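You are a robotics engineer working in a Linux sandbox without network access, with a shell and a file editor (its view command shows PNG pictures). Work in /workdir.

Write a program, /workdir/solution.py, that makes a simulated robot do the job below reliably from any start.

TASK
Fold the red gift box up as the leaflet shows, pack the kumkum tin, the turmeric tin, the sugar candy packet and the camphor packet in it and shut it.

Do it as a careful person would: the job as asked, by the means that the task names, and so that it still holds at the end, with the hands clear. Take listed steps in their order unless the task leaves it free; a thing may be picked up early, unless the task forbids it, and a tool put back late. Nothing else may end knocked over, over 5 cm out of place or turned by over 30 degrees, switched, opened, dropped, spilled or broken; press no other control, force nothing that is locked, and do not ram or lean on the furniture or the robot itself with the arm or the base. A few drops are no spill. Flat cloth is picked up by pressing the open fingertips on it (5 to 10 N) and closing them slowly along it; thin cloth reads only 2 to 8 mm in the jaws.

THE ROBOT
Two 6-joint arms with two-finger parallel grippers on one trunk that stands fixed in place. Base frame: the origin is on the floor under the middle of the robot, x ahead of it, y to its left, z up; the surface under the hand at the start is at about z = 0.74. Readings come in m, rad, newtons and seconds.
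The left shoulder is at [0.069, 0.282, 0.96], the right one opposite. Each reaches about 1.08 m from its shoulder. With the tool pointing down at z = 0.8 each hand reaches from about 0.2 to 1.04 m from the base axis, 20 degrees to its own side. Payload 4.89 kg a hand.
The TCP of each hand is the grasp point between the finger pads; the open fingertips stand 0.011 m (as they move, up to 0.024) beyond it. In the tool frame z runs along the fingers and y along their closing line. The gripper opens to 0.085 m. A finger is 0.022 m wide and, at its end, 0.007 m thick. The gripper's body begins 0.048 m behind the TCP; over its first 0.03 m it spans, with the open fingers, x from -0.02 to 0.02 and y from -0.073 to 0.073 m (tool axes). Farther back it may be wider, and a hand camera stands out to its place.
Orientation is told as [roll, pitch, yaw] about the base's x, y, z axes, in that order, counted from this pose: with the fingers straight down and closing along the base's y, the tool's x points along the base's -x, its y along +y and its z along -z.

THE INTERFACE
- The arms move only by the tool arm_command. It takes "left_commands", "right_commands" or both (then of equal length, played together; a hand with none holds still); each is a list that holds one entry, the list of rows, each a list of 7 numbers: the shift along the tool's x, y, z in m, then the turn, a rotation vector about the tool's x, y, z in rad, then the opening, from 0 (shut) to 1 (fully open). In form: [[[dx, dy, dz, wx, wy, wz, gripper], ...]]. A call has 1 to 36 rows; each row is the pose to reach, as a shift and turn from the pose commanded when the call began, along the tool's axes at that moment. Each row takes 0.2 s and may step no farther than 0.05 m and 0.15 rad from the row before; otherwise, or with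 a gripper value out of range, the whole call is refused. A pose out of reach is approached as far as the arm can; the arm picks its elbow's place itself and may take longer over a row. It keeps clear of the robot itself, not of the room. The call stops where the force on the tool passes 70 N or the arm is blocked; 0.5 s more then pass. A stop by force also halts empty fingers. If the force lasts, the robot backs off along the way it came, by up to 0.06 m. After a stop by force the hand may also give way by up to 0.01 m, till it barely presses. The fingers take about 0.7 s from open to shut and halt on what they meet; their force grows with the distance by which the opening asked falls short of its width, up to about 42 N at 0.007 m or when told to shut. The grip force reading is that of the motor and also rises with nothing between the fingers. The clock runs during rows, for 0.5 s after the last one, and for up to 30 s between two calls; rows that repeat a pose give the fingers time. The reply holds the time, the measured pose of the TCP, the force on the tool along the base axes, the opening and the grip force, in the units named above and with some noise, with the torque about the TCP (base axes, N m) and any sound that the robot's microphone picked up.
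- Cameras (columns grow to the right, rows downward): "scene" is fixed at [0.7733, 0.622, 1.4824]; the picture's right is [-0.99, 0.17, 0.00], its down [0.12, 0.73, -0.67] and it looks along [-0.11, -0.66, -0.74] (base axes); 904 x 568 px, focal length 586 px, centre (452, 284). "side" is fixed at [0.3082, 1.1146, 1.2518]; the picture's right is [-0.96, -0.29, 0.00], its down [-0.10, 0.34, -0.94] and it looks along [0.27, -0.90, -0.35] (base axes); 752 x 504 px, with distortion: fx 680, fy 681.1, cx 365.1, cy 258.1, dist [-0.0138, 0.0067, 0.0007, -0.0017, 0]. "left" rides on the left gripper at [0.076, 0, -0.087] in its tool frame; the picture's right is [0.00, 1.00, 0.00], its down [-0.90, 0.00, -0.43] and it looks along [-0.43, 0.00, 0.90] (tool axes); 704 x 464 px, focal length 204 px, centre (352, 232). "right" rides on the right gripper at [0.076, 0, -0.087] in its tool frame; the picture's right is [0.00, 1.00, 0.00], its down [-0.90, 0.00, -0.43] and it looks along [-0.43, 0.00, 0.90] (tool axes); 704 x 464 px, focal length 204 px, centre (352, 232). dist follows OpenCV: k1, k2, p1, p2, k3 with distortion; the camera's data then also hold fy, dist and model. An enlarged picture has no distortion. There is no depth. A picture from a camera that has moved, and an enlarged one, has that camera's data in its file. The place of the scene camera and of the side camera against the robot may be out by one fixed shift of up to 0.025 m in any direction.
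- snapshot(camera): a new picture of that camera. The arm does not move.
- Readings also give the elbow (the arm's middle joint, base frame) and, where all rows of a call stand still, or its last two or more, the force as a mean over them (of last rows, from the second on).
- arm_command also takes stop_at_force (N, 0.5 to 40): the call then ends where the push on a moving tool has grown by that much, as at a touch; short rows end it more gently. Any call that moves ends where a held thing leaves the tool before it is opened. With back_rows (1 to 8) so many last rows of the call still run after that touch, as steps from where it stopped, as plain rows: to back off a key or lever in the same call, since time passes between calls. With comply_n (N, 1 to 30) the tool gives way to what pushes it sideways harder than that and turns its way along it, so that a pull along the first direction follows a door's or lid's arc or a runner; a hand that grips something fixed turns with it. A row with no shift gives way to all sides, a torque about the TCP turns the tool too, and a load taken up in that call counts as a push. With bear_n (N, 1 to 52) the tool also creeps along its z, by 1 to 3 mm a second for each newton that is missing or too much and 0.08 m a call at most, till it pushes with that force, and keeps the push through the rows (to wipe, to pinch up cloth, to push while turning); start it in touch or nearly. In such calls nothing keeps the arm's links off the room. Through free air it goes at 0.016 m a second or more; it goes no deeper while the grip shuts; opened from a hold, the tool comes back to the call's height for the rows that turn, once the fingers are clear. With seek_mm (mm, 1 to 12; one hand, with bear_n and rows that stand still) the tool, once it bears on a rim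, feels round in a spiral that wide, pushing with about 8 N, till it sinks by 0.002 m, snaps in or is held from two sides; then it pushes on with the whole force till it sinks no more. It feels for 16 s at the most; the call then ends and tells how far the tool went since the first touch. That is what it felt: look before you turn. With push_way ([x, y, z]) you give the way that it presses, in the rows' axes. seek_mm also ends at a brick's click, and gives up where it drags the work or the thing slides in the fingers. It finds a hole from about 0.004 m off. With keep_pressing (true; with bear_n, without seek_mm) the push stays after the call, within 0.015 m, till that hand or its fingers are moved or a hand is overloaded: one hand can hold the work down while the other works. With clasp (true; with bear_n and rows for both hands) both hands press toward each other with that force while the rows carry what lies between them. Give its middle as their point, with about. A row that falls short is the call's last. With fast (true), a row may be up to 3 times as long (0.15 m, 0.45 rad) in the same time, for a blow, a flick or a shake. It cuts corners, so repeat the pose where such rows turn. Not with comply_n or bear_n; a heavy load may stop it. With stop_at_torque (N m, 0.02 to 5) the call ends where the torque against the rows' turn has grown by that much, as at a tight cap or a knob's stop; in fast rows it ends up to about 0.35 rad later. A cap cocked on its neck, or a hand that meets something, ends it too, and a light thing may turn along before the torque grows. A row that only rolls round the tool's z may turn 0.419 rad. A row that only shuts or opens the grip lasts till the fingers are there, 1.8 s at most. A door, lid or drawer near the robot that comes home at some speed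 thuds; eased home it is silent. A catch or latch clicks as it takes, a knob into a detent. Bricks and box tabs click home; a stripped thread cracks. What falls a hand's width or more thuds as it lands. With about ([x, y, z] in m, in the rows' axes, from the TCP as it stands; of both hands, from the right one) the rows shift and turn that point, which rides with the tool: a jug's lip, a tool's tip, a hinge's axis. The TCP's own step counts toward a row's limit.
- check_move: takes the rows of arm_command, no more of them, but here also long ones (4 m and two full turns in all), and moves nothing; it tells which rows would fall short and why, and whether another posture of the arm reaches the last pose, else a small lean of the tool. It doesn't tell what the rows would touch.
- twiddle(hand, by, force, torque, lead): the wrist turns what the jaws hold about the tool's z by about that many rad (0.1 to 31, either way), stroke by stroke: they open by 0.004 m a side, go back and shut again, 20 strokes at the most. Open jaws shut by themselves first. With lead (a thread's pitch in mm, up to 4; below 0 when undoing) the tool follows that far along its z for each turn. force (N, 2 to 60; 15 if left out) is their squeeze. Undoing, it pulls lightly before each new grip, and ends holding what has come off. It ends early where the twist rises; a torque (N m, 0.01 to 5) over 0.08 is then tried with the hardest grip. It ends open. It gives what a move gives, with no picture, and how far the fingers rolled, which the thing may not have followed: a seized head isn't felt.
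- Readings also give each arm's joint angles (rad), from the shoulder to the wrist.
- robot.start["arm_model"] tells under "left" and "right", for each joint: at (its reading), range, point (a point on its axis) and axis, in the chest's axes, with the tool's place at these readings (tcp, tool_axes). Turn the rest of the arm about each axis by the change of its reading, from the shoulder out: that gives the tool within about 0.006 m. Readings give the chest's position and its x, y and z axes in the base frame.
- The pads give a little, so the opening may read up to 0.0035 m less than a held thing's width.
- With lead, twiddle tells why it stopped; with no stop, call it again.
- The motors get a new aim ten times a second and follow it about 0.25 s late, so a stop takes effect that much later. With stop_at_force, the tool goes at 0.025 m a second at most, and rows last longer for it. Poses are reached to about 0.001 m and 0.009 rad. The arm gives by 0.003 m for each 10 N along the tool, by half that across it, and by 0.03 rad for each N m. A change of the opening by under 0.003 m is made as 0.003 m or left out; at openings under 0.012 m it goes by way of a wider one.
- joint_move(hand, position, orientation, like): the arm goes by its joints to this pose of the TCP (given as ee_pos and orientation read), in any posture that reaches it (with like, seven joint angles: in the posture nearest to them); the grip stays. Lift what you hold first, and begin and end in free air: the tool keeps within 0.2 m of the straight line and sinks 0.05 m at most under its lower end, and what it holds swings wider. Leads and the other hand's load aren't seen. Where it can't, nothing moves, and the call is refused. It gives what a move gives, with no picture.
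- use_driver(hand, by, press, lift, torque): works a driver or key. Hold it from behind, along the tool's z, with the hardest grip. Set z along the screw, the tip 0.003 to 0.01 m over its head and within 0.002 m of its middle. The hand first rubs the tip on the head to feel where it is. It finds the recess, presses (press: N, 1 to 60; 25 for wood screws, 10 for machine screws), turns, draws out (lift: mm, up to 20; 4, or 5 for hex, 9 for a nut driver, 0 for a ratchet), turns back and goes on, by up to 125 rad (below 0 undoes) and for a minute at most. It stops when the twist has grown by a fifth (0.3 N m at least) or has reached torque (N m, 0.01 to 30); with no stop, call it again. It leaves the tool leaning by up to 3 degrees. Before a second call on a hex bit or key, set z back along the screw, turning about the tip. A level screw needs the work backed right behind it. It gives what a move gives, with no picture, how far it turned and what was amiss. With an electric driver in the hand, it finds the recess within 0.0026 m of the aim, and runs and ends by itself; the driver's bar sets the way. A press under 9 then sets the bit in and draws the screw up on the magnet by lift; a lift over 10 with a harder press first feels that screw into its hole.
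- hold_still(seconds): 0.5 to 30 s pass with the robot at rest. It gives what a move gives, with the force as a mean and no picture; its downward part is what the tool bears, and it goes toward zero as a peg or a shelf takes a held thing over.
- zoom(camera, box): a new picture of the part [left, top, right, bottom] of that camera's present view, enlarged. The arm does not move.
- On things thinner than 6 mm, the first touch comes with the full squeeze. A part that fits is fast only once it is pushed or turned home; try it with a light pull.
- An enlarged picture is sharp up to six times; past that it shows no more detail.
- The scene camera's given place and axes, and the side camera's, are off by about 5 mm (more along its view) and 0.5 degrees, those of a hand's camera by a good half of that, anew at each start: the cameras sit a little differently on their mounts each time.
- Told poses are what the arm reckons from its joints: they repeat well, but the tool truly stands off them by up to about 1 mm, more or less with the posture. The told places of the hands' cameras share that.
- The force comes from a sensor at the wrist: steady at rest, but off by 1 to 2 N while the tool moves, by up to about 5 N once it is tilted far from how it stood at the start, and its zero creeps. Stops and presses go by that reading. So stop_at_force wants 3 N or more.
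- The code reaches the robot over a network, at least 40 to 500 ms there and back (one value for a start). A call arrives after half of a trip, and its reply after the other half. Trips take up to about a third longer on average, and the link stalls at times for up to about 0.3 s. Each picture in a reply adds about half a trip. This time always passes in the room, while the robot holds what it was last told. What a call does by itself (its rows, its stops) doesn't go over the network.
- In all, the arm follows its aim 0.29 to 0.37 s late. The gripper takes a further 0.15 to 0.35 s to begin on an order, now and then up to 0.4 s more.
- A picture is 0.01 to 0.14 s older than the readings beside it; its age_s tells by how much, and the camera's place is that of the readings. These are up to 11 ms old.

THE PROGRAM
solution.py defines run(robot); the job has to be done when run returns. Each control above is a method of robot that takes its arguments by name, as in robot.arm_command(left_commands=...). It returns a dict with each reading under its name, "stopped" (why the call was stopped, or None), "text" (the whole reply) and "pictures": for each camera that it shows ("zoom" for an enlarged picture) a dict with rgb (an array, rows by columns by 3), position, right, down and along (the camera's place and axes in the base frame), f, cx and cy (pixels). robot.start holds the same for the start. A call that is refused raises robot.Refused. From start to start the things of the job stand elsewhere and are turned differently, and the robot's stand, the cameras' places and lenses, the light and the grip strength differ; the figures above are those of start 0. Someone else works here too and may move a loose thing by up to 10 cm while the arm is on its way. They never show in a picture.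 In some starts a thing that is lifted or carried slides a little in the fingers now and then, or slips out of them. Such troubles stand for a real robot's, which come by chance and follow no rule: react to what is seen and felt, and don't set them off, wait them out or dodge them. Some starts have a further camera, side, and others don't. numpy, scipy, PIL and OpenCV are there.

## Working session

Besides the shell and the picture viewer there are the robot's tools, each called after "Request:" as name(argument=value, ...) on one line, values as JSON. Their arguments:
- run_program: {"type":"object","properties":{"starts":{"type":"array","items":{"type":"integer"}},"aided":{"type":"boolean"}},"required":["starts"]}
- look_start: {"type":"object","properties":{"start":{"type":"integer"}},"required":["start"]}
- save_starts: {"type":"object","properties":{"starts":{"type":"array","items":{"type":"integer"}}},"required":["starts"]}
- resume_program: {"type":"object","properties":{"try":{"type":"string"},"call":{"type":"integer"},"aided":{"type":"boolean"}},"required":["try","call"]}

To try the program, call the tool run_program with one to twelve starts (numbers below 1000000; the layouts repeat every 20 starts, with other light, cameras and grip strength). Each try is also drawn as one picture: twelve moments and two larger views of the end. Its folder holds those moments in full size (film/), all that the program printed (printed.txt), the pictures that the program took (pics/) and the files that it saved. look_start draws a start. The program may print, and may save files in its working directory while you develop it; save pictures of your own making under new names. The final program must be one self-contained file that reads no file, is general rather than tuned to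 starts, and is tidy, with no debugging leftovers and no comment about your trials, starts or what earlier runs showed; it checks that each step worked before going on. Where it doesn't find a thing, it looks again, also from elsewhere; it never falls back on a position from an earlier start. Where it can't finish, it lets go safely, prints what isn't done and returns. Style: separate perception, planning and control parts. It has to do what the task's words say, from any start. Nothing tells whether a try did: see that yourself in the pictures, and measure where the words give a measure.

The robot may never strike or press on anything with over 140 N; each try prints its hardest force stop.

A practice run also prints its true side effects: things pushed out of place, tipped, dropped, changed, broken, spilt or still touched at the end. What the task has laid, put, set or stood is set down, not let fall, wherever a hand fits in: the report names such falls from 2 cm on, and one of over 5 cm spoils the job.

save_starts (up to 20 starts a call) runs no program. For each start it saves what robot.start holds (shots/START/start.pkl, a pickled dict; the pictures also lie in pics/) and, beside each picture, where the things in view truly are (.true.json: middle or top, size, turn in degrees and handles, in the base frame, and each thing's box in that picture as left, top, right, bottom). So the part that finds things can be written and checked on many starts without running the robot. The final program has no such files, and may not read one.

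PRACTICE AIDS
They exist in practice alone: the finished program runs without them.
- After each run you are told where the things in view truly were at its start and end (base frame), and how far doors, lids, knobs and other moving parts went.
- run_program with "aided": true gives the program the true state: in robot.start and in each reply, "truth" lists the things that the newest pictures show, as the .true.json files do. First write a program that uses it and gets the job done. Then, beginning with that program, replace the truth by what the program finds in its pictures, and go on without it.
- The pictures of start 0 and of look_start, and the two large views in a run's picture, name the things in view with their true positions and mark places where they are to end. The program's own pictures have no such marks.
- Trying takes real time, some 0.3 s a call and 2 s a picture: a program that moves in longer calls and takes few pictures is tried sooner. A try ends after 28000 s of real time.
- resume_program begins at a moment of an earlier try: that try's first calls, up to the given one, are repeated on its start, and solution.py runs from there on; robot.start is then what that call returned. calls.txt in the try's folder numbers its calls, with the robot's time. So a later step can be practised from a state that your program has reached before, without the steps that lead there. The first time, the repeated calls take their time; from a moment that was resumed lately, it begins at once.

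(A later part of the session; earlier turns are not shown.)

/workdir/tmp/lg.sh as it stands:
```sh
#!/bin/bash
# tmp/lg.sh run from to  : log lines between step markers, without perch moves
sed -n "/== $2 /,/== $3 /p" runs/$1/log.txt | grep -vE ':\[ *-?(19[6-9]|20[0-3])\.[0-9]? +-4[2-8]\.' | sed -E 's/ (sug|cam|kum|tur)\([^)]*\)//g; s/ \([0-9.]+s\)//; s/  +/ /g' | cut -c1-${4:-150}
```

Request:
run_program(starts=[21,24,25,26,27,28,29,39], aided=true)

```text
start 21: the program ran to its end; ended at 634 s after 351 calls; force stops 1, the hardest at 70 N; side effects: none; picture: runs/051_start21/film.png
truly, at the start (base frame, m): red gift box middle [0.602, -0.115, 0.741], turned -29.0 degrees; kumkum tin middle [0.464, 0.101, 0.752], turned 82.0 degrees; red gift box inside top [0.604, -0.112, 0.743], turned -29.0 degrees; turmeric tin middle [0.549, 0.193, 0.752], turned -101.0 degrees; sugar candy packet middle [0.689, -0.398, 0.752], turned -158.0 degrees; camphor packet middle [0.511, -0.415, 0.751], turned 54.0 degrees; red gift box left lid wing middle [0.594, 0.081, 0.741], turned to 0.0 degrees (shut 90.0, open 0.0); red gift box tuck flap middle [0.721, 0.099, 0.741], turned to -0.0 degrees (shut 90.0, open 0.0); red gift box lid middle [0.683, 0.03, 0.741], turned to -0.0 degrees (shut 90.0, open 0.0); red gift box left back ear middle [0.542, 0.013, 0.741], turned to 0.0 degrees (shut 90.0, open 0.0); red gift box back wall middle [0.643, -0.042, 0.741], turned to -0.0 degrees (shut 90.0, open 0.0); red gift box right lid wing middle [0.772, -0.019, 0.741], turned to 0.0 degrees (shut 90.0, open 0.0); red gift box left outer wall middle [0.496, -0.056, 0.741], turned to -0.0 degrees (shut 90.0, open 0.0); red gift box left wall top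 middle [0.469, -0.041, 0.741], turned to 0.0 degrees (shut 90.0, open 0.0); red gift box left inner wall middle [0.443, -0.027, 0.741], turned to 0.0 degrees (shut 90.0, open 0.0); red gift box right back ear middle [0.742, -0.099, 0.741], turned to 0.0 degrees (shut 90.0, open 0.0)
truly, at the end (base frame, m): red gift box middle [0.533, -0.002, 0.741], turned -90.0 degrees; kumkum tin middle [0.51, 0.004, 0.755], turned 143.0 degrees; red gift box inside top [0.537, -0.002, 0.743], turned -90.0 degrees; turmeric tin middle [0.558, 0.004, 0.755], turned -76.0 degrees; sugar candy packet middle [0.528, -0.052, 0.755], turned 179.0 degrees; camphor packet middle [0.527, 0.055, 0.754], turned 2.0 degrees; red gift box right wall top middle [0.533, -0.092, 0.797], turned to 86.1 degrees (shut 90.0, open 0.0); red gift box left wall top middle [0.533, 0.088, 0.797], turned to 83.7 degrees (shut 90.0, open 0.0); red gift box right front ear middle [0.501, -0.092, 0.768], turned to 89.5 degrees (shut 90.0, open 0.0); red gift box left front ear middle [0.501, 0.088, 0.768], turned to 89.5 degrees (shut 90.0, open 0.0); red gift box right outer wall middle [0.533, -0.095, 0.769], turned to 89.5 degrees (shut 90.0, open 0.0); red gift box left outer wall middle [0.533, 0.092, 0.769], turned to 89.5 degrees (shut 90.0, open 0.0); red gift box right lid wing middle [0.533, -0.084, 0.775], turned to 88.8 degrees (shut 90.0, open 0.0); red gift box left lid wing middle [0.533, 0.081, 0.775], turned to 88.8 degrees (shut 90.0, open 0.0); red gift box right inner wall middle [0.533, -0.088, 0.77], turned to 93.1 degrees (shut 90.0, open 0.0); red gift box left inner wall middle [0.533, 0.085, 0.77], turned to 95.6 degrees (shut 90.0, open 0.0)
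truly, parts that move: red gift box left lid wing turns from 90 (shut) to 0 (open) degrees: 0 at the start, 0 to 150.4 on the way, 88.8 at the end; red gift box tuck flap turns from 90 (shut) to 0 (open) degrees: -0 at the start, -0 to 104.3 on the way, 89.6 at the end; red gift box lid turns from 90 (shut) to 0 (open) degrees: -0 at the start, -9.1 to 90 on the way, 90 at the end; red gift box left back ear turns from 90 (shut) to 0 (open) degrees: 0 at the start, -71.4 to 153 on the way, 89.5 at the end; red gift box back wall turns from 90 (shut) to 0 (open) degrees: -0 at the start, -0 to 160.4 on the way, 91 at the end; red gift box right lid wing turns from 90 (shut) to 0 (open) degrees: 0 at the start, 0 to 154.4 on the way, 88.8 at the end; red gift box left outer wall turns from 90 (shut) to 0 (open) degrees: -0 at the start, -0.1 to 90.4 on the way, 89.5 at the end; red gift box left wall top turns from 90 (shut) to 0 (open) degrees: 0 at the start, 0 to 99 on the way, 83.7 at the end
Trying to lay the blank out: stopped in row 25 (left hand): the force on the tool passed its limit at 70 N (the readings are from after the stop); the commanded pose is now the measured one.
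DONE {'lt': 83.7, 'li': 95.6, 'rt': 86.1, 'ri': 93.1} [('sug', [50, -5], 15, 0), ('cam', [-57, -6], 14, 0), ('kum', [-6, -23], 15, 0), ('tur', [-6, 25], 15, 0)]

start 24: the program ran to its end; ended at 662 s after 350 calls; force stops 0; side effects: none; picture: runs/051_start24/film.png
truly, at the start (base frame, m): red gift box middle [0.469, 0.005, 0.741], turned -150.0 degrees; kumkum tin middle [0.441, 0.202, 0.752], turned 140.0 degrees; red gift box inside top [0.471, 0.002, 0.743], turned -150.0 degrees; turmeric tin middle [0.637, 0.31, 0.752], turned -128.0 degrees; sugar candy packet middle [0.407, -0.306, 0.752], turned 128.0 degrees; camphor packet middle [0.528, -0.343, 0.751], turned -78.0 degrees; red gift box left front ear middle [0.527, 0.134, 0.741], turned to -0.0 degrees (shut 90.0, open 0.0); red gift box left inner wall middle [0.627, 0.096, 0.741], turned to 0.0 degrees (shut 90.0, open 0.0); red gift box left wall top middle [0.601, 0.081, 0.741], turned to 0.0 degrees (shut 90.0, open 0.0); red gift box left outer wall middle [0.574, 0.066, 0.741], turned to -0.0 degrees (shut 90.0, open 0.0); red gift box tuck flap middle [0.592, -0.207, 0.741], turned to -0.0 degrees (shut 90.0, open 0.0); red gift box front wall middle [0.427, 0.078, 0.741], turned to 0.0 degrees (shut 90.0, open 0.0); red gift box right lid wing middle [0.465, -0.191, 0.741], turned to 0.0 degrees (shut 90.0, open 0.0); red gift box lid middle [0.553, -0.139, 0.741], turned to -0.0 degrees (shut 90.0, open 0.0); red gift box left back ear middle [0.61, -0.009, 0.741], turned to 0.0 degrees (shut 90.0, open 0.0); red gift box left lid wing middle [0.641, -0.089, 0.741], turned to 0.0 degrees (shut 90.0, open 0.0)
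truly, at the end (base frame, m): red gift box middle [0.533, 0.001, 0.741], turned -90.0 degrees; kumkum tin middle [0.511, 0.007, 0.755], turned -178.0 degrees; red gift box inside top [0.537, 0.001, 0.743], turned -90.0 degrees; turmeric tin middle [0.557, 0.006, 0.755], turned -115.0 degrees; sugar candy packet middle [0.529, -0.05, 0.755], turned 179.0 degrees; camphor packet middle [0.528, 0.056, 0.754], turned 0.0 degrees; red gift box right wall top middle [0.533, -0.089, 0.796], turned to 91.4 degrees (shut 90.0, open 0.0); red gift box left wall top middle [0.533, 0.092, 0.796], turned to 92.5 degrees (shut 90.0, open 0.0); red gift box right front ear middle [0.501, -0.089, 0.768], turned to 89.5 degrees (shut 90.0, open 0.0); red gift box left front ear middle [0.501, 0.092, 0.768], turned to 89.5 degrees (shut 90.0, open 0.0); red gift box right outer wall middle [0.533, -0.092, 0.769], turned to 89.5 degrees (shut 90.0, open 0.0); red gift box left outer wall middle [0.533, 0.095, 0.769], turned to 89.5 degrees (shut 90.0, open 0.0); red gift box right lid wing middle [0.533, -0.081, 0.775], turned to 88.8 degrees (shut 90.0, open 0.0); red gift box left lid wing middle [0.533, 0.084, 0.775], turned to 88.8 degrees (shut 90.0, open 0.0); red gift box right inner wall middle [0.533, -0.085, 0.769], turned to 87.8 degrees (shut 90.0, open 0.0); red gift box left inner wall middle [0.533, 0.088, 0.769], turned to 86.7 degrees (shut 90.0, open 0.0)
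truly, parts that move: red gift box left front ear turns from 90 (shut) to 0 (open) degrees: -0 at the start, -72.3 to 156.6 on the way, 89.5 at the end; red gift box left inner wall turns from 90 (shut) to 0 (open) degrees: 0 at the start, 0 to 110 on the way, 86.7 at the end; red gift box left wall top turns from 90 (shut) to 0 (open) degrees: 0 at the start, 0 to 98.9 on the way, 92.5 at the end; red gift box left outer wall turns from 90 (shut) to 0 (open) degrees: -0 at the start, -0.2 to 90.4 on the way, 89.5 at the end; red gift box tuck flap turns from 90 (shut) to 0 (open) degrees: -0 at the start, -0 to 105.2 on the way, 89.1 at the end; red gift box front wall turns from 90 (shut) to 0 (open) degrees: 0 at the start, 0 to 159 on the way, 89.3 at the end; red gift box right lid wing turns from 90 (shut) to 0 (open) degrees: 0 at the start, 0 to 154.9 on the way, 88.8 at the end; red gift box lid turns from 90 (shut) to 0 (open) degrees: -0 at the start, -10.2 to 90.4 on the way, 90.4 at the end
DONE {'li': 86.7} [('sug', [51, -4], 15, 0), ('cam', [-55, -5], 14, 0), ('kum', [-6, -22], 15, 0), ('tur', [-5, 24], 15, 0)]

start 25: the program ran to its end; ended at 714 s after 368 calls; force stops 0; side effects: none; picture: runs/051_start25/film.png
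truly, at the start (base frame, m): red gift box middle [0.674, 0.045, 0.741], turned -173.0 degrees; kumkum tin middle [0.708, 0.222, 0.752], turned -51.0 degrees; red gift box inside top [0.675, 0.041, 0.743], turned -173.0 degrees; turmeric tin middle [0.556, 0.198, 0.752], turned -109.0 degrees; sugar candy packet middle [0.548, -0.395, 0.752], turned -117.0 degrees; camphor packet middle [0.629, -0.441, 0.751], turned -81.0 degrees; red gift box right lid wing middle [0.592, -0.133, 0.741], turned to 0.0 degrees (shut 90.0, open 0.0); red gift box tuck flap middle [0.702, -0.199, 0.741], turned to -0.0 degrees (shut 90.0, open 0.0); red gift box front wall middle [0.665, 0.128, 0.741], turned to 0.0 degrees (shut 90.0, open 0.0); red gift box lid middle [0.693, -0.12, 0.741], turned to -0.0 degrees (shut 90.0, open 0.0); red gift box right back ear middle [0.57, -0.05, 0.741], turned to 0.0 degrees (shut 90.0, open 0.0); red gift box left front ear middle [0.779, 0.14, 0.741], turned to -0.0 degrees (shut 90.0, open 0.0); red gift box right front ear middle [0.551, 0.114, 0.741], turned to -0.0 degrees (shut 90.0, open 0.0); red gift box back wall middle [0.684, -0.039, 0.741], turned to -0.0 degrees (shut 90.0, open 0.0); red gift box left outer wall middle [0.795, 0.059, 0.741], turned to -0.0 degrees (shut 90.0, open 0.0); red gift box right outer wall middle [0.554, 0.031, 0.741], turned to -0.0 degrees (shut 90.0, open 0.0)
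truly, at the end (base frame, m): red gift box middle [0.571, -0.002, 0.741], turned -89.0 degrees; kumkum tin middle [0.549, 0.004, 0.755], turned -35.0 degrees; red gift box inside top [0.575, -0.002, 0.743], turned -89.0 degrees; turmeric tin middle [0.596, 0.005, 0.755], turned -77.0 degrees; sugar candy packet middle [0.567, -0.053, 0.755], turned -180.0 degrees; camphor packet middle [0.566, 0.056, 0.754], turned -1.0 degrees; red gift box right wall top middle [0.572, -0.092, 0.797], turned to 86.5 degrees (shut 90.0, open 0.0); red gift box left wall top middle [0.57, 0.088, 0.797], turned to 83.5 degrees (shut 90.0, open 0.0); red gift box right front ear middle [0.541, -0.093, 0.768], turned to 89.5 degrees (shut 90.0, open 0.0); red gift box left front ear middle [0.538, 0.088, 0.768], turned to 89.5 degrees (shut 90.0, open 0.0); red gift box right outer wall middle [0.573, -0.096, 0.769], turned to 89.5 degrees (shut 90.0, open 0.0); red gift box right lid wing middle [0.572, -0.084, 0.776], turned to 88.8 degrees (shut 90.0, open 0.0); red gift box left outer wall middle [0.57, 0.092, 0.769], turned to 89.5 degrees (shut 90.0, open 0.0); red gift box left lid wing middle [0.57, 0.08, 0.776], turned to 88.8 degrees (shut 90.0, open 0.0); red gift box right inner wall middle [0.572, -0.088, 0.77], turned to 92.7 degrees (shut 90.0, open 0.0); red gift box left inner wall middle [0.57, 0.084, 0.77], turned to 95.7 degrees (shut 90.0, open 0.0)
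truly, parts that move: red gift box right lid wing turns from 90 (shut) to 0 (open) degrees: 0 at the start, 0 to 153.4 on the way, 88.8 at the end; red gift box tuck flap turns from 90 (shut) to 0 (open) degrees: -0 at the start, -0 to 115.5 on the way, 89.8 at the end; red gift box front wall turns from 90 (shut) to 0 (open) degrees: 0 at the start, -0.4 to 158.2 on the way, 89.4 at the end; red gift box lid turns from 90 (shut) to 0 (open) degrees: -0 at the start, -7.9 to 89.8 on the way, 89.7 at the end; red gift box right back ear turns from 90 (shut) to 0 (open) degrees: 0 at the start, -69 to 155.9 on the way, 89.5 at the end; red gift box left front ear turns from 90 (shut) to 0 (open) degrees: -0 at the start, -69.5 to 155.5 on the way, 89.5 at the end; red gift box right front ear turns from 90 (shut) to 0 (open) degrees: -0 at the start, -69.5 to 153.6 on the way, 89.5 at the end; red gift box back wall turns from 90 (shut) to 0 (open) degrees: -0 at the start, -0 to 159.7 on the way, 91 at the end
Trying to shut the lid: the flap doesn't go in.
DONE {'rt': 86.5, 'ri': 92.7, 'lt': 83.5, 'li': 95.7} [('sug', [51, -5], 15, 0), ('cam', [-58, -4], 14, 0), ('kum', [-6, -22], 15, 0), ('tur', [-7, 25], 15, 0)]

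start 26: the program ran to its end; ended at 613 s after 334 calls; force stops 0; side effects: none; picture: runs/051_start26/film.png
truly, at the start (base frame, m): red gift box middle [0.587, 0.009, 0.741], turned -66.0 degrees; kumkum tin middle [0.641, 0.236, 0.752], turned 110.0 degrees; red gift box inside top [0.59, 0.01, 0.743], turned -66.0 degrees; turmeric tin middle [0.717, 0.255, 0.752], turned 84.0 degrees; sugar candy packet middle [0.558, -0.338, 0.752], turned 21.0 degrees; camphor packet middle [0.706, -0.316, 0.751], turned 95.0 degrees; red gift box left lid wing middle [0.699, 0.169, 0.741], turned to 0.0 degrees (shut 90.0, open 0.0); red gift box left back ear middle [0.617, 0.147, 0.741], turned to 0.0 degrees (shut 90.0, open 0.0); red gift box right front ear middle [0.557, -0.13, 0.741], turned to -0.0 degrees (shut 90.0, open 0.0); red gift box left inner wall middle [0.514, 0.175, 0.741], turned to 0.0 degrees (shut 90.0, open 0.0); red gift box right inner wall middle [0.66, -0.158, 0.741], turned to 0.0 degrees (shut 90.0, open 0.0); red gift box left wall top middle [0.526, 0.148, 0.741], turned to 0.0 degrees (shut 90.0, open 0.0); red gift box left outer wall middle [0.538, 0.119, 0.741], turned to -0.0 degrees (shut 90.0, open 0.0); red gift box right wall top middle [0.647, -0.131, 0.741], turned to 0.0 degrees (shut 90.0, open 0.0); red gift box lid middle [0.739, 0.075, 0.741], turned to -0.0 degrees (shut 90.0, open 0.0); red gift box right outer wall middle [0.635, -0.102, 0.741], turned to -0.0 degrees (shut 90.0, open 0.0)
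truly, at the end (base frame, m): red gift box middle [0.566, 0.04, 0.741], turned -90.0 degrees; kumkum tin middle [0.54, 0.045, 0.755], turned 128.0 degrees; red gift box inside top [0.57, 0.04, 0.743], turned -90.0 degrees; turmeric tin middle [0.589, 0.045, 0.755], turned 102.0 degrees; sugar candy packet middle [0.561, -0.01, 0.755], turned -1.0 degrees; camphor packet middle [0.562, 0.095, 0.754], turned 179.0 degrees; red gift box right wall top middle [0.565, -0.051, 0.797], turned to 86.0 degrees (shut 90.0, open 0.0); red gift box left wall top middle [0.566, 0.13, 0.797], turned to 86.9 degrees (shut 90.0, open 0.0); red gift box right front ear middle [0.534, -0.05, 0.768], turned to 89.5 degrees (shut 90.0, open 0.0); red gift box left front ear middle [0.534, 0.13, 0.768], turned to 89.5 degrees (shut 90.0, open 0.0); red gift box right outer wall middle [0.565, -0.054, 0.769], turned to 89.5 degrees (shut 90.0, open 0.0); red gift box left outer wall middle [0.566, 0.133, 0.769], turned to 89.5 degrees (shut 90.0, open 0.0); red gift box right lid wing middle [0.565, -0.043, 0.775], turned to 88.8 degrees (shut 90.0, open 0.0); red gift box left lid wing middle [0.566, 0.122, 0.775], turned to 88.8 degrees (shut 90.0, open 0.0); red gift box right inner wall middle [0.565, -0.047, 0.77], turned to 93.2 degrees (shut 90.0, open 0.0); red gift box left inner wall middle [0.566, 0.126, 0.77], turned to 92.3 degrees (shut 90.0, open 0.0)
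truly, parts that move: red gift box left lid wing turns from 90 (shut) to 0 (open) degrees: 0 at the start, 0 to 152.6 on the way, 88.8 at the end; red gift box left back ear turns from 90 (shut) to 0 (open) degrees: 0 at the start, -67.6 to 154.4 on the way, 89.5 at the end; red gift box right front ear turns from 90 (shut) to 0 (open) degrees: -0 at the start, -68 to 158.1 on the way, 89.5 at the end; red gift box left inner wall turns from 90 (shut) to 0 (open) degrees: 0 at the start, 0 to 111.1 on the way, 92.3 at the end; red gift box right inner wall turns from 90 (shut) to 0 (open) degrees: 0 at the start, 0 to 109 on the way, 93.2 at the end; red gift box left wall top turns from 90 (shut) to 0 (open) degrees: 0 at the start, 0 to 98.9 on the way, 86.9 at the end; red gift box left outer wall turns from 90 (shut) to 0 (open) degrees: -0 at the start, -0.1 to 90.4 on the way, 89.5 at the end; red gift box right wall top turns from 90 (shut) to 0 (open) degrees: 0 at the start, 0 to 99.2 on the way, 86 at the end
DONE {'ri': 93.2, 'lt': 86.9, 'rt': 86.0} [('sug', [50, -5], 15, 0), ('cam', [-55, -4], 14, 0), ('kum', [-5, -26], 15, 0), ('tur', [-5, 23], 15, 0)]

start 27: the program ran to its end; ended at 545 s after 275 calls; force stops 1, the hardest at 70 N; side effects: none; picture: runs/051_start27/film.png
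truly, at the start (base frame, m): red gift box middle [0.515, -0.124, 0.741], turned -135.0 degrees; kumkum tin middle [0.736, 0.232, 0.752], turned 122.0 degrees; red gift box inside top [0.518, -0.127, 0.743], turned -135.0 degrees; turmeric tin middle [0.658, 0.36, 0.752], turned 105.0 degrees; sugar candy packet middle [0.523, -0.383, 0.752], turned 142.0 degrees; camphor packet middle [0.624, -0.425, 0.751], turned 100.0 degrees; red gift box right lid wing middle [0.56, -0.315, 0.741], turned to 0.0 degrees (shut 90.0, open 0.0); red gift box lid middle [0.632, -0.242, 0.741], turned to -0.0 degrees (shut 90.0, open 0.0); red gift box right back ear middle [0.491, -0.263, 0.741], turned to 0.0 degrees (shut 90.0, open 0.0); red gift box back wall middle [0.574, -0.184, 0.741], turned to -0.0 degrees (shut 90.0, open 0.0); red gift box tuck flap middle [0.687, -0.298, 0.741], turned to -0.0 degrees (shut 90.0, open 0.0); red gift box right outer wall middle [0.429, -0.209, 0.741], turned to -0.0 degrees (shut 90.0, open 0.0); red gift box right wall top middle [0.407, -0.23, 0.741], turned to 0.0 degrees (shut 90.0, open 0.0); red gift box left lid wing middle [0.705, -0.171, 0.741], turned to 0.0 degrees (shut 90.0, open 0.0); red gift box right inner wall middle [0.385, -0.252, 0.741], turned to 0.0 degrees (shut 90.0, open 0.0); red gift box left back ear middle [0.655, -0.102, 0.741], turned to 0.0 degrees (shut 90.0, open 0.0)
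truly, at the end (base frame, m): red gift box middle [0.532, 0.001, 0.741], turned -90.0 degrees; kumkum tin middle [0.534, 0.344, 0.752], turned 136.0 degrees; red gift box inside top [0.536, 0.001, 0.743], turned -90.0 degrees; turmeric tin middle [0.658, 0.36, 0.752], turned 105.0 degrees; sugar candy packet middle [0.414, -0.4, 0.752], turned 179.0 degrees; camphor packet middle [0.639, -0.481, 0.751], turned 90.0 degrees; red gift box left lid wing middle [0.572, 0.085, 0.853], turned to 85.0 degrees (shut 90.0, open 0.0); red gift box right lid wing middle [0.572, -0.082, 0.853], turned to 85.5 degrees (shut 90.0, open 0.0); red gift box tuck flap middle [0.594, 0.001, 0.93], turned to 0.7 degrees (shut 90.0, open 0.0); red gift box left wall top middle [0.532, 0.091, 0.797], turned to 87.4 degrees (shut 90.0, open 0.0); red gift box right wall top middle [0.532, -0.089, 0.797], turned to 90.2 degrees (shut 90.0, open 0.0); red gift box left front ear middle [0.501, 0.091, 0.768], turned to 89.5 degrees (shut 90.0, open 0.0); red gift box left outer wall middle [0.532, 0.095, 0.769], turned to 89.5 degrees (shut 90.0, open 0.0); red gift box right front ear middle [0.5, -0.089, 0.768], turned to 89.5 degrees (shut 90.0, open 0.0); red gift box right outer wall middle [0.532, -0.092, 0.769], turned to 89.5 degrees (shut 90.0, open 0.0); red gift box left inner wall middle [0.532, 0.088, 0.77], turned to 91.9 degrees (shut 90.0, open 0.0)
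truly, parts that move: red gift box right lid wing turns from 90 (shut) to 0 (open) degrees: 0 at the start, 0 to 151.9 on the way, 85.5 at the end; red gift box lid turns from 90 (shut) to 0 (open) degrees: -0 at the start, -8 to 14.3 on the way, -1.4 at the end; red gift box right back ear turns from 90 (shut) to 0 (open) degrees: 0 at the start, -69.6 to 153.4 on the way, 89.5 at the end; red gift box back wall turns from 90 (shut) to 0 (open) degrees: -0 at the start, -0 to 159.8 on the way, 89.4 at the end; red gift box tuck flap turns from 90 (shut) to 0 (open) degrees: -0 at the start, -0 to 3.7 on the way, 0.7 at the end; red gift box right outer wall turns from 90 (shut) to 0 (open) degrees: -0 at the start, -0 to 90.4 on the way, 89.5 at the end; red gift box right wall top turns from 90 (shut) to 0 (open) degrees: 0 at the start, 0 to 99.2 on the way, 90.2 at the end; red gift box left lid wing turns from 90 (shut) to 0 (open) degrees: 0 at the start, 0 to 152 on the way, 85 at the end
Trying to pack the sugar candy packet: right hand out of reach, approached as far as the arm can: row 22 (row 22: joint 6 at its end (1 is at the shoulder); short by 0.002 m and 0.105 rad).
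Trying to pack the sugar candy packet: right hand out of reach, approached as far as the arm can: row 22 (row 22: joint 6 at its end (1 is at the shoulder); short by 0.012 m and 0.14 rad).
Trying to pack the sugar candy packet: right hand out of reach, approached as far as the arm can: row 22 (row 22: joint 6 at its end (1 is at the shoulder); short by 0.011 m and 0.14 rad).
Trying to pack the sugar candy packet: right hand out of reach, approached as far as the arm can: row 22 (row 22: joint 6 at its end (1 is at the shoulder); short by 0.012 m and 0.14 rad).
FAILED 11 pack the sugar candy packet

start 28: the program ran to its end; ended at 631 s after 356 calls; force stops 0; side effects: none; picture: runs/051_start28/film.png
truly, at the start (base frame, m): red gift box middle [0.673, 0.044, 0.741], turned -105.0 degrees; kumkum tin middle [0.829, 0.307, 0.752], turned -103.0 degrees; red gift box inside top [0.677, 0.043, 0.743], turned -105.0 degrees; turmeric tin middle [0.65, 0.378, 0.752], turned 56.0 degrees; sugar candy packet middle [0.759, -0.269, 0.752], turned 164.0 degrees; camphor packet middle [0.803, -0.172, 0.751], turned 57.0 degrees; red gift box right inner wall middle [0.625, -0.131, 0.741], turned to 0.0 degrees (shut 90.0, open 0.0); red gift box right wall top middle [0.633, -0.102, 0.741], turned to 0.0 degrees (shut 90.0, open 0.0); red gift box right outer wall middle [0.641, -0.072, 0.741], turned to -0.0 degrees (shut 90.0, open 0.0); red gift box right front ear middle [0.563, -0.044, 0.741], turned to -0.0 degrees (shut 90.0, open 0.0); red gift box left inner wall middle [0.722, 0.22, 0.741], turned to 0.0 degrees (shut 90.0, open 0.0); red gift box right back ear middle [0.722, -0.088, 0.741], turned to 0.0 degrees (shut 90.0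, open 0.0); red gift box left wall top middle [0.714, 0.191, 0.741], turned to 0.0 degrees (shut 90.0, open 0.0); red gift box left front ear middle [0.624, 0.177, 0.741], turned to -0.0 degrees (shut 90.0, open 0.0); red gift box left outer wall middle [0.705, 0.161, 0.741], turned to -0.0 degrees (shut 90.0, open 0.0); red gift box left back ear middle [0.783, 0.133, 0.741], turned to 0.0 degrees (shut 90.0, open 0.0)
truly, at the end (base frame, m): red gift box middle [0.569, 0.038, 0.741], turned -91.0 degrees; kumkum tin middle [0.545, 0.044, 0.755], turned -89.0 degrees; red gift box inside top [0.573, 0.038, 0.743], turned -91.0 degrees; turmeric tin middle [0.594, 0.043, 0.755], turned 52.0 degrees; sugar candy packet middle [0.564, -0.013, 0.755], turned 179.0 degrees; camphor packet middle [0.563, 0.094, 0.754], turned 0.0 degrees; red gift box right wall top middle [0.568, -0.052, 0.797], turned to 88.6 degrees (shut 90.0, open 0.0); red gift box left wall top middle [0.57, 0.128, 0.796], turned to 92.5 degrees (shut 90.0, open 0.0); red gift box right front ear middle [0.536, -0.052, 0.768], turned to 89.5 degrees (shut 90.0, open 0.0); red gift box left front ear middle [0.538, 0.128, 0.768], turned to 89.5 degrees (shut 90.0, open 0.0); red gift box right outer wall middle [0.568, -0.055, 0.769], turned to 89.5 degrees (shut 90.0, open 0.0); red gift box left outer wall middle [0.57, 0.132, 0.769], turned to 89.5 degrees (shut 90.0, open 0.0); red gift box right lid wing middle [0.568, -0.044, 0.776], turned to 88.8 degrees (shut 90.0, open 0.0); red gift box left lid wing middle [0.569, 0.12, 0.776], turned to 88.8 degrees (shut 90.0, open 0.0); red gift box right inner wall middle [0.568, -0.048, 0.77], turned to 90.7 degrees (shut 90.0, open 0.0); red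 gift box left inner wall middle [0.57, 0.124, 0.769], turned to 86.7 degrees (shut 90.0, open 0.0)
truly, parts that move: red gift box right inner wall turns from 90 (shut) to 0 (open) degrees: 0 at the start, 0 to 109.9 on the way, 90.7 at the end; red gift box right wall top turns from 90 (shut) to 0 (open) degrees: 0 at the start, 0 to 99.2 on the way, 88.6 at the end; red gift box right outer wall turns from 90 (shut) to 0 (open) degrees: -0 at the start, -0.1 to 90.4 on the way, 89.5 at the end; red gift box right front ear turns from 90 (shut) to 0 (open) degrees: -0 at the start, -69.4 to 156.3 on the way, 89.5 at the end; red gift box left inner wall turns from 90 (shut) to 0 (open) degrees: 0 at the start, 0 to 108.9 on the way, 86.7 at the end; red gift box right back ear turns from 90 (shut) to 0 (open) degrees: 0 at the start, -69.2 to 155.5 on the way, 89.5 at the end; red gift box left wall top turns from 90 (shut) to 0 (open) degrees: 0 at the start, 0 to 99.1 on the way, 92.5 at the end; red gift box left front ear turns from 90 (shut) to 0 (open) degrees: -0 at the start, -69.4 to 156.4 on the way, 89.5 at the end
DONE {'li': 86.7} [('sug', [51, -4], 15, 0), ('cam', [-56, -7], 14, 0), ('kum', [-6, -24], 15, 0), ('tur', [-5, 25], 15, 0)]

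start 29: the program ran to its end; ended at 739 s after 401 calls; force stops 0; side effects: none; picture: runs/051_start29/film.png
truly, at the start (base frame, m): red gift box middle [0.628, 0.026, 0.741], turned 122.0 degrees; kumkum tin middle [0.527, 0.471, 0.752], turned 159.0 degrees; red gift box inside top [0.625, 0.024, 0.743], turned 122.0 degrees; turmeric tin middle [0.779, 0.201, 0.752], turned -133.0 degrees; sugar candy packet middle [0.461, -0.217, 0.752], turned 33.0 degrees; camphor packet middle [0.743, -0.274, 0.751], turned 173.0 degrees; red gift box left lid wing middle [0.542, -0.15, 0.741], turned to 0.0 degrees (shut 90.0, open 0.0); red gift box left back ear middle [0.62, -0.115, 0.741], turned to 0.0 degrees (shut 90.0, open 0.0); red gift box left inner wall middle [0.726, -0.128, 0.741], turned to 0.0 degrees (shut 90.0, open 0.0); red gift box left wall top middle [0.71, -0.102, 0.741], turned to 0.0 degrees (shut 90.0, open 0.0); red gift box left outer wall middle [0.693, -0.076, 0.741], turned to -0.0 degrees (shut 90.0, open 0.0); red gift box right front ear middle [0.637, 0.167, 0.741], turned to -0.0 degrees (shut 90.0, open 0.0); red gift box lid middle [0.488, -0.063, 0.741], turned to -0.0 degrees (shut 90.0, open 0.0); red gift box right inner wall middle [0.531, 0.18, 0.741], turned to 0.0 degrees (shut 90.0, open 0.0); red gift box back wall middle [0.557, -0.019, 0.741], turned to -0.0 degrees (shut 90.0, open 0.0); red gift box tuck flap middle [0.422, -0.105, 0.741], turned to -0.0 degrees (shut 90.0, open 0.0)
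truly, at the end (base frame, m): red gift box middle [0.536, 0.03, 0.741], turned -90.0 degrees; kumkum tin middle [0.512, 0.035, 0.755], turned 157.0 degrees; red gift box inside top [0.54, 0.03, 0.743], turned -90.0 degrees; turmeric tin middle [0.561, 0.035, 0.755], turned -105.0 degrees; sugar candy packet middle [0.532, -0.021, 0.755], turned -2.0 degrees; camphor packet middle [0.53, 0.086, 0.754], turned -179.0 degrees; red gift box right wall top middle [0.536, -0.06, 0.797], turned to 88.4 degrees (shut 90.0, open 0.0); red gift box left wall top middle [0.536, 0.12, 0.797], turned to 88.3 degrees (shut 90.0, open 0.0); red gift box right front ear middle [0.504, -0.06, 0.768], turned to 89.5 degrees (shut 90.0, open 0.0); red gift box left front ear middle [0.504, 0.12, 0.768], turned to 89.5 degrees (shut 90.0, open 0.0); red gift box right outer wall middle [0.536, -0.064, 0.769], turned to 89.5 degrees (shut 90.0, open 0.0); red gift box left outer wall middle [0.536, 0.123, 0.769], turned to 89.5 degrees (shut 90.0, open 0.0); red gift box right lid wing middle [0.536, -0.052, 0.775], turned to 88.8 degrees (shut 90.0, open 0.0); red gift box left lid wing middle [0.536, 0.112, 0.775], turned to 88.8 degrees (shut 90.0, open 0.0); red gift box right inner wall middle [0.536, -0.056, 0.77], turned to 90.8 degrees (shut 90.0, open 0.0); red gift box left inner wall middle [0.536, 0.116, 0.77], turned to 90.9 degrees (shut 90.0, open 0.0)
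truly, parts that move: red gift box left lid wing turns from 90 (shut) to 0 (open) degrees: 0 at the start, 0 to 153.1 on the way, 88.8 at the end; red gift box left back ear turns from 90 (shut) to 0 (open) degrees: 0 at the start, -64.1 to 155.6 on the way, 89.5 at the end; red gift box left inner wall turns from 90 (shut) to 0 (open) degrees: 0 at the start, 0 to 109.5 on the way, 90.9 at the end; red gift box left wall top turns from 90 (shut) to 0 (open) degrees: 0 at the start, 0 to 99.1 on the way, 88.3 at the end; red gift box left outer wall turns from 90 (shut) to 0 (open) degrees: -0 at the start, -0.2 to 90.3 on the way, 89.5 at the end; red gift box right front ear turns from 90 (shut) to 0 (open) degrees: -0 at the start, -70 to 153.9 on the way, 89.5 at the end; red gift box lid turns from 90 (shut) to 0 (open) degrees: -0 at the start, -9.9 to 90.4 on the way, 90.4 at the end; red gift box right inner wall turns from 90 (shut) to 0 (open) degrees: 0 at the start, 0 to 109.1 on the way, 90.8 at the end
Trying to fold the back wall: the blank's edge isn't where it was seen.
Trying to fold the back wall: the blank's edge isn't where it was seen.
DONE {} [('sug', [51, -4], 15, 0), ('cam', [-56, -6], 14, 0), ('kum', [-5, -24], 15, 0), ('tur', [-5, 25], 15, 0)]

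start 39: the program ran to its end; ended at 602 s after 346 calls; force stops 1, the hardest at 70 N; side effects: none; picture: runs/051_start39/film.png
truly, at the start (base frame, m): red gift box middle [0.545, -0.045, 0.741], turned -82.0 degrees; kumkum tin middle [0.494, 0.258, 0.752], turned -173.0 degrees; red gift box inside top [0.549, -0.044, 0.743], turned -82.0 degrees; turmeric tin middle [0.793, 0.18, 0.752], turned -133.0 degrees; sugar candy packet middle [0.529, -0.378, 0.752], turned -49.0 degrees; camphor packet middle [0.72, -0.213, 0.751], turned 140.0 degrees; red gift box right inner wall middle [0.571, -0.225, 0.741], turned to 0.0 degrees (shut 90.0, open 0.0); red gift box right wall top middle [0.567, -0.195, 0.741], turned to 0.0 degrees (shut 90.0, open 0.0); red gift box left inner wall middle [0.52, 0.135, 0.741], turned to 0.0 degrees (shut 90.0, open 0.0); red gift box left back ear middle [0.611, 0.08, 0.741], turned to 0.0 degrees (shut 90.0, open 0.0); red gift box left wall top middle [0.524, 0.105, 0.741], turned to 0.0 degrees (shut 90.0, open 0.0); red gift box right outer wall middle [0.562, -0.165, 0.741], turned to -0.0 degrees (shut 90.0, open 0.0); red gift box right front ear middle [0.48, -0.17, 0.741], turned to -0.0 degrees (shut 90.0, open 0.0); red gift box left outer wall middle [0.528, 0.075, 0.741], turned to -0.0 degrees (shut 90.0, open 0.0); red gift box left lid wing middle [0.697, 0.08, 0.741], turned to 0.0 degrees (shut 90.0, open 0.0); red gift box right back ear middle [0.643, -0.147, 0.741], turned to 0.0 degrees (shut 90.0, open 0.0)
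truly, at the end (base frame, m): red gift box middle [0.524, -0.003, 0.741], turned -88.0 degrees; kumkum tin middle [0.501, 0.003, 0.755], turned -127.0 degrees; red gift box inside top [0.528, -0.003, 0.743], turned -88.0 degrees; turmeric tin middle [0.548, 0.004, 0.755], turned -108.0 degrees; sugar candy packet middle [0.523, -0.052, 0.755], turned 2.0 degrees; camphor packet middle [0.515, 0.054, 0.754], turned 180.0 degrees; red gift box right wall top middle [0.527, -0.093, 0.796], turned to 91.7 degrees (shut 90.0, open 0.0); red gift box left wall top middle [0.522, 0.087, 0.797], turned to 88.2 degrees (shut 90.0, open 0.0); red gift box right front ear middle [0.495, -0.094, 0.768], turned to 89.5 degrees (shut 90.0, open 0.0); red gift box left front ear middle [0.49, 0.086, 0.768], turned to 89.5 degrees (shut 90.0, open 0.0); red gift box right outer wall middle [0.527, -0.096, 0.769], turned to 89.5 degrees (shut 90.0, open 0.0); red gift box left outer wall middle [0.522, 0.091, 0.769], turned to 89.5 degrees (shut 90.0, open 0.0); red gift box right lid wing middle [0.526, -0.085, 0.775], turned to 88.8 degrees (shut 90.0, open 0.0); red gift box left lid wing middle [0.522, 0.08, 0.775], turned to 88.8 degrees (shut 90.0, open 0.0); red gift box right inner wall middle [0.527, -0.089, 0.769], turned to 87.6 degrees (shut 90.0, open 0.0); red gift box left inner wall middle [0.522, 0.084, 0.77], turned to 91.1 degrees (shut 90.0, open 0.0)
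truly, parts that move: red gift box right inner wall turns from 90 (shut) to 0 (open) degrees: 0 at the start, -0.1 to 107.3 on the way, 87.6 at the end; red gift box right wall top turns from 90 (shut) to 0 (open) degrees: 0 at the start, -0.1 to 99 on the way, 91.7 at the end; red gift box left inner wall turns from 90 (shut) to 0 (open) degrees: 0 at the start, 0 to 108.7 on the way, 91.1 at the end; red gift box left back ear turns from 90 (shut) to 0 (open) degrees: 0 at the start, -69 to 154.2 on the way, 89.5 at the end; red gift box left wall top turns from 90 (shut) to 0 (open) degrees: 0 at the start, 0 to 99.1 on the way, 88.2 at the end; red gift box right outer wall turns from 90 (shut) to 0 (open) degrees: -0 at the start, -0 to 90.4 on the way, 89.5 at the end; red gift box right front ear turns from 90 (shut) to 0 (open) degrees: -0 at the start, -70.4 to 155.7 on the way, 89.5 at the end; red gift box left outer wall turns from 90 (shut) to 0 (open) degrees: -0 at the start, -0.2 to 90.4 on the way, 89.5 at the end
DONE {} [('sug', [49, -3], 15, 0), ('cam', [-57, -7], 14, 0), ('kum', [-7, -23], 15, 0), ('tur', [-6, 24], 15, 0)]
```

```bash
cd /workdir; cp -r dev dev_051; echo '--- 21'; grep -n -B8 -A8 'STOP stopped in row 25' runs/051_start21/log.txt | sed -E 's/ (sug|cam|kum|tur)\([^)]*\)//g; s/  +/ /g' | cut -c1-230; echo '--- 39'; grep -n -B3 -A14 'passed its limit' runs/051_start39/texts.txt | cut -c1-200 | head -40
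```

```text
--- 21
31- [30] move 46s l:[-339.2 337.9 17.2] e0.6 F[-0.1 0.3 0.8] w46.1/0 
32- [31] move 48s l:[-356.3 327.1 101.8] e0.6 F[-0. 0.2 0.2] w46.1/0 
33- [32] move 50s l:[-136.2 153.3 170.3] e1.0 F[ 0.5 -0.3 -0. ] w0.0/32 r:[ 58.5 -196.5 170.4] e0.4 F[-0.3 -0.1 -0.3] w0.0/31 
34- [34] box 0.88 lr err [-1. -0.7] -0.2 (0.1s)
35- [35] move 54s r:[154.4 -78.7 69.5] e0.8 F[ 0.1 0.4 -0.3] w0.0/31 l:[-155.6 78.7 70.5] e0.9 F[ 0.5 0.3 -0.2] w0.0/32 
36- [37] box 0.73 lr err [-1.4 -1.3] -0.1 (0.1s)
37- [38] move 56s r:[154.4 -78.6 7.5] e0.9 F[-0.4 0. 0.2] w0.0/31 l:[-156.1 78.9 8. ] e1.1 F[0. 0.1 0.2] w0.0/32 
38- [39] move 57s r:[154.5 -78.5 0.9] e2.5 F[-2.9 0.3 5.2] w0.0/31 l:[-155.1 78.6 0.8] e2.3 F[-0.9 -0.3 5.3] w0.0/32 
39: [40] move 63s r:[-12.9 -87.9 3.4] e0.0 F[-0.1 0.3 -0.1] w0.0/31 l:[-239.5 150.5 0.9] e0.0 F[ 0.3 0.4 -0.2] w0.0/32 red(505,-27,742,-50,0) STOP stopped in row 25 (left hand): the force on the to
40-SETBACK stopped in row 25 (left hand): the force on the tool passed its limit at 70 N (the readings are from after the stop); the commanded pose is now the measured one
41- [41] move 66s l:[-240.1 150.7 239.9] e0.7 F[ 0.4 0. -0.3] w0.0/32 
42- [42] move 68s l:[-200.3 -45.2 239.8] e0.4 F[-0.1 0.2 -0.4] w0.0/32 
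43- [43] move 72s r:[-13.1 -87.7 240.8] e0.8 F[-0.2 -0.2 -0.1] w0.0/30 
44- [44] move 74s r:[199.6 -44.5 241.1] e1.3 F[-0.1 0. 0. ] w0.0/31 
45- [45] move 77s l:[-136.9 152.7 170. ] e0.1 F[ 0.4 0.4 -0.1] w0.0/32 r:[ 58.4 -195.5 170.1] e1.1 F[-0.3 -0.2 -0.3] w0.0/31 
46- [47] box 0.87 lr err [-0.6 -0.6] -0.3 (0.6s)
47- [48] move 80s l:[-182.4 92.2 169.5] e1.0 F[-0.8 0.1 -0.2] w0.0/32 r:[ 125.6 -162.8 170. ] e0.6 F[-1. -0.2 -0. ] w0.0/30 
--- 39
2685-chest position: [-0.0, 0.0, 0.9602]
2686-chest axes: [[1.0, 0.0, 0.0001], [0.0, 1.0, 0.0], [-0.0001, 0.0, 1.0]]
2687-stops so far: 1, the hardest at 70 N
2688:stopped in row 5 (right hand): the force on the tool passed its limit at 70 N (the readings are from after the stop); the commanded pose is now the measured one
2689---- 157 arm_command
2690-time_s: 283.6
2691-left_ee_pos: [0.5112, 0.0885, 0.7828]
2692-left_orientation: [-0.005, -0.101, 0.021]
2693-left_force: [1.4, -2.4, -6.3]
2694-left_ft_torque: [0.19, 0.07, 0.02]
2695-left_grip_width: 0.0092
2696-left_gripper_force: 27.6
2697-left_joint angles: [0.408, 0.487, 0.0, 2.044, 2.627, 1.607, 0.426]
2698-left_elbow: [0.2398, 0.3348, 1.3349]
2699-right_ee_pos: [0.5189, -0.0388, 0.7678]
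2700-right_orientation: [-0.15, -0.178, 1.601]
2701-right_force: [-3.1, -0.2, 21.8]
2702-right_ft_torque: [-0.31, 0.02, 0.0]
```

```bash
cd /workdir; echo '--- 25'; tmp/lg.sh 051_start25 15 17 170; echo '--- 29'; tmp/lg.sh 051_start29 3 4 150 | head -42
```

```text
--- 25
== 15 fold the flap (call 322)
 [323] move 615s l:[-103.1 -8. 100.3] e0.4 F[ 0.7 -0.1 -0.3] w70.0/0 
 [325] box 0.94 r err [-1. -0.1] -0.2 f=90(90) b=89(89) lid=-1(-1)
 [326] move 618s l:[-86.9 -8.7 69.6] e1.0 F[-0.8 0.1 0. ] w70.0/0 
 [327] move 620s l:[-86.5 -6.9 59.8] e7.4 F[ 1. -1.6 17.8] w71.7/6 
 [329] box 0.95 r err [-0.4 -0.3] -0.3 lid=0(-1) f=90(90) b=89(89)
 [330] move 625s r:[-30. 60.8 219.9] e1.1 F[-0.9 -0.9 -0.6] w0.0/35 
 [331] move 626s r:[-30.5 61.3 215.6] e3.3 F[ 0.1 -0.7 3.6] w0.0/32 
 [332] move 633s r:[-30.5 -1.2 165.1] e2.4 F[ 0.5 -1.6 3.2] w0.0/32 tuck=89 lid=4
 [333] wait 634s r:[-30.5 -1.7 164.9] e2.0 F[ 0.3 -1.8 2.8] w0.0/33 
 [334] move 636s r:[-30.5 12.8 247.1] e0.7 F[-0.2 -1. -0.4] w0.0/34 tuck=48 lid=2
 [338] box 0.94 lr err [-0.1 0.1] 0.1 tuck=49(48) f=90(90) b=90(90) lid=0(2)
== 16 shut the lid (call 338)
 [339] move 646s l:[-103. -8.1 99.8] e0.3 F[ 0.6 -0.6 -0.2] w70.0/0 
 [341] box 0.96 r err [-1.3 0.4] 0.0 f=90(90) b=89(90) lid=1(2)
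 [342] move 650s l:[-87.1 -7.8 68.9] e0.2 F[-0.3 -0.7 0.3] w70.0/0 
 [343] move 651s l:[-86.6 -6.8 59.6] e7.2 F[ 0.7 -3.2 17.6] w71.7/6 
 [344] move 655s r:[-24.3 41.9 204.2] e1.3 F[ 0.4 1.3 -1.1] w48.6/0 
 [346] move 663s r:[-25. -5.9 121.2] e0.0 F[-0.3 0.6 1.3] w34.7/7 tuck=116 lid=33 STOP stopped in row 5 (left hand): the force on the too
SETBACK the flap doesn't go in
 [348] move 667s r:[-24.6 -6.1 239.4] e0.7 F[-0. -0.7 -0.7] w35.3/0 red(571,-2,741,-89,0) tuck=65 lid=15 b=91
 [353] box 0.92 lr err [-0.4 0.2] -0.3 lid=15(15) tuck=68(65) f=90(90) b=90(91)
 [354] move 680s l:[-102.9 -8.6 100.1] e0.6 F[ 0.4 -0.4 -0.1] w70.3/0 
 [356] box 0.94 r err [-1.4 0.3] -0.5 f=90(90) b=90(91) lid=16(15)
 [357] move 684s l:[-87.5 -8.3 68.5] e0.8 F[ 0.2 -0.8 0.1] w70.3/0 
 [358] move 685s l:[-86.9 -7.1 59.5] e7.1 F[ 0.5 -2.4 16.8] w72.1/6 
 [359] move 689s r:[-25.1 16.3 199.4] e0.5 F[ 0.1 1.2 -0.6] w49.3/0 
 [360] move 696s r:[-25.5 -32.2 71.8] e1.6 F[ 0.4 -2.2 2.7] w39.2/4 tuck=110 lid=70 lw=88
 [361] move 700s r:[-24.9 -36. 57.4] e1.4 F[-0.7 -2.3 1.8] w42.0/0 tuck=90 f=89 lid=90
 [362] wait 703s r:[-24.8 -35.9 57.2] e1.2 F[-0.7 -2.2 1.5] w42.0/0 
 [363] move 705s r:[-25.1 -35.7 120.1] e0.3 F[-0.5 -1. -1. ] w42.0/0 
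 [368] box 0.91 lr err [-0.4 0.9] -0.3 lid=90(90) tuck=90(90) f=90(89) b=90(91)
--- 29
== 3 fold the back wall (call 97)
 [98] move 164s l:[-46.7 -42.7 99.9] e0.9 F[0.4 1. 1.4] w0.0/27 
 [100] box 0.85 r err [-0.5 1.4] -0.3 f=94(92)
 [101] move 167s l:[ -0.6 -20.3 10.7] e0.8 F[0.2 1.2 1.3] w0.0/26 
 [102] move 169s l:[ 0.1 -19.7 1.2] e6.7 F[-1.5 -0.9 19.6] w0.0/26 red(468,29,741,-88,0) 
 [103] move 172s r:[-26.3 279. 8.5] e1.4 F[-0.3 0.1 0.6] w60.5/0 
 [104] move 175s r:[-25. 278.5 0.7] e2.8 F[-1.1 -1.5 5.4] w60.9/1 
 [105] move 176s r:[-24.4 268.1 0.7] e1.0 F[-0.3 2.7 2.2] w60.5/1 
SETBACK the blank's edge isn't where it was seen
 [106] move 180s r:[-22.9 266.5 240.4] e2.3 F[-0.2 0.2 -0.5] w60.5/0 
 [111] box 0.83 lr err [0.1 0.7] -0.2 b=1(-0) lid=-1(-0) f=94(92)
 [112] move 190s l:[-46.5 -41.7 99.2] e1.0 F[1. 1.6 1.3] w0.0/26 
 [114] box 0.86 r err [-0.4 1.5] -0.3 f=94(92) b=1(-0) lid=-1(-0)
 [115] move 193s l:[ -0.4 -19.1 9.9] e1.4 F[0.9 1.1 1.5] w0.0/27 
 [116] move 195s l:[ 0.2 -19.1 1.2] e6.8 F[-2.9 1.6 18.4] w0.0/26 red(468,29,741,-88,0) 
 [117] move 198s r:[-25.7 279.1 9. ] e1.2 F[0.1 0.1 0.8] w60.5/0 
 [118] move 200s r:[-25.1 279. 0.8] e2.8 F[ 0.4 -0.4 5.7] w60.5/2 
 [119] move 202s r:[-24.3 268.1 0.8] e1.0 F[-0.5 2.7 2.5] w60.5/0 
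SETBACK the blank's edge isn't where it was seen
 [120] move 206s r:[-24.4 266.7 239.7] e1.1 F[ 0.3 0.3 -0.1] w60.5/0 
 [125] box 0.82 lr err [-0.3 0.4] -0.2 b=2(-0) lid=-3(0) f=94(92)
 [126] move 215s l:[-46.5 -43. 100. ] e1.0 F[0.7 1.1 1.6] w0.0/27 
 [128] box 0.85 r err [-0.5 0.7] -0.3 f=94(92) b=2(-0) lid=-2(0)
 [129] move 218s l:[ -0.4 -20.5 10.3] e1.0 F[0.6 1.5 1.6] w0.0/27 
 [130] move 220s l:[ 0.1 -19.2 1.3] e6.8 F[-0.9 -1.3 17. ] w0.0/26 red(468,28,741,-88,0) 
 [131] move 224s r:[-25.1 278.8 8.3] e0.3 F[-0.4 -0.3 0.4] w59.8/0 
 [132] move 226s r:[-25.3 278.8 0.7] e2.7 F[-0.8 -2.1 5.4] w60.5/1 
 [133] move 227s r:[-25.2 268.7 0.9] e1.3 F[-0.3 3.5 2.2] w60.5/0 
 [134] move 230s r:[-25.1 264.1 47.7] e1.4 F[ 1.1 5. -0.5] w59.8/0 lid=7 b=7 tuck=2
 [135] move 232s r:[ 37.9 266. 22.4] e0.5 F[ 0.5 1.2 -0.7] w59.8/0 lid=6
 [136] move 236s r:[ 38.9 45.7 195.1] e1.0 F[ 0.7 2.3 -0.1] w59.8/0 lid=12 b=84 tuck=4
 [137] move 238s r:[ 30. 253.9 173.5] e0.4 F[ 0.8 0.7 -0.9] w59.8/0 b=36 tuck=1
 [141] box 0.74 lr err [-0.5 0.5] -0.2 b=38(36) f=94(92) lid=-2(2)
 [142] move 247s l:[-228.3 -36.7 99.8] e0.4 F[0.6 1.6 2.5] w0.0/26 
 [144] box 0.86 r err [-0.6 0.5] -0.3 f=94(92) b=38(36) lid=-2(2)
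 [145] move 250s l:[-140.4 -19.7 10.9] e0.5 F[0.2 1.9 2.2] w0.0/27 
 [146] move 252s l:[-140.4 -20. 1.2] e6.7 F[ 0.5 -0.8 26.3] w0.0/27 lt=1
 [147] move 258s r:[ 30. -65.9 151.6] e0.8 F[0.5 2. 0.2] w59.8/0 lid=10
 [148] move 260s r:[ 0.1 29.4 38.7] e2.0 F[0.4 1.4 4.3] w60.5/1 lid=2 b=128
 [149] move 264s r:[ 0. 19.1 25.4] e15.4 F[ 2.9 8.8 31.5] w64.0/12 red(468,28,741,-88,0) lbe=-23 b=148 rbe=-23
 [150] wait 269s r:[-0. 15.3 19.3] e8.3 F[ 2.4 5.1 23.9] w61.6/5 lbe=-64 lid=-10 b=158 rbe=-64
 [152] move 274s r:[200.3 119. 90.8] e0.4 F[-0.6 0.1 0. ] w0.0/25 red(468,28,742,-88,0) lbe=-30 lid=0 b=92 rbe=-30 f=81
```

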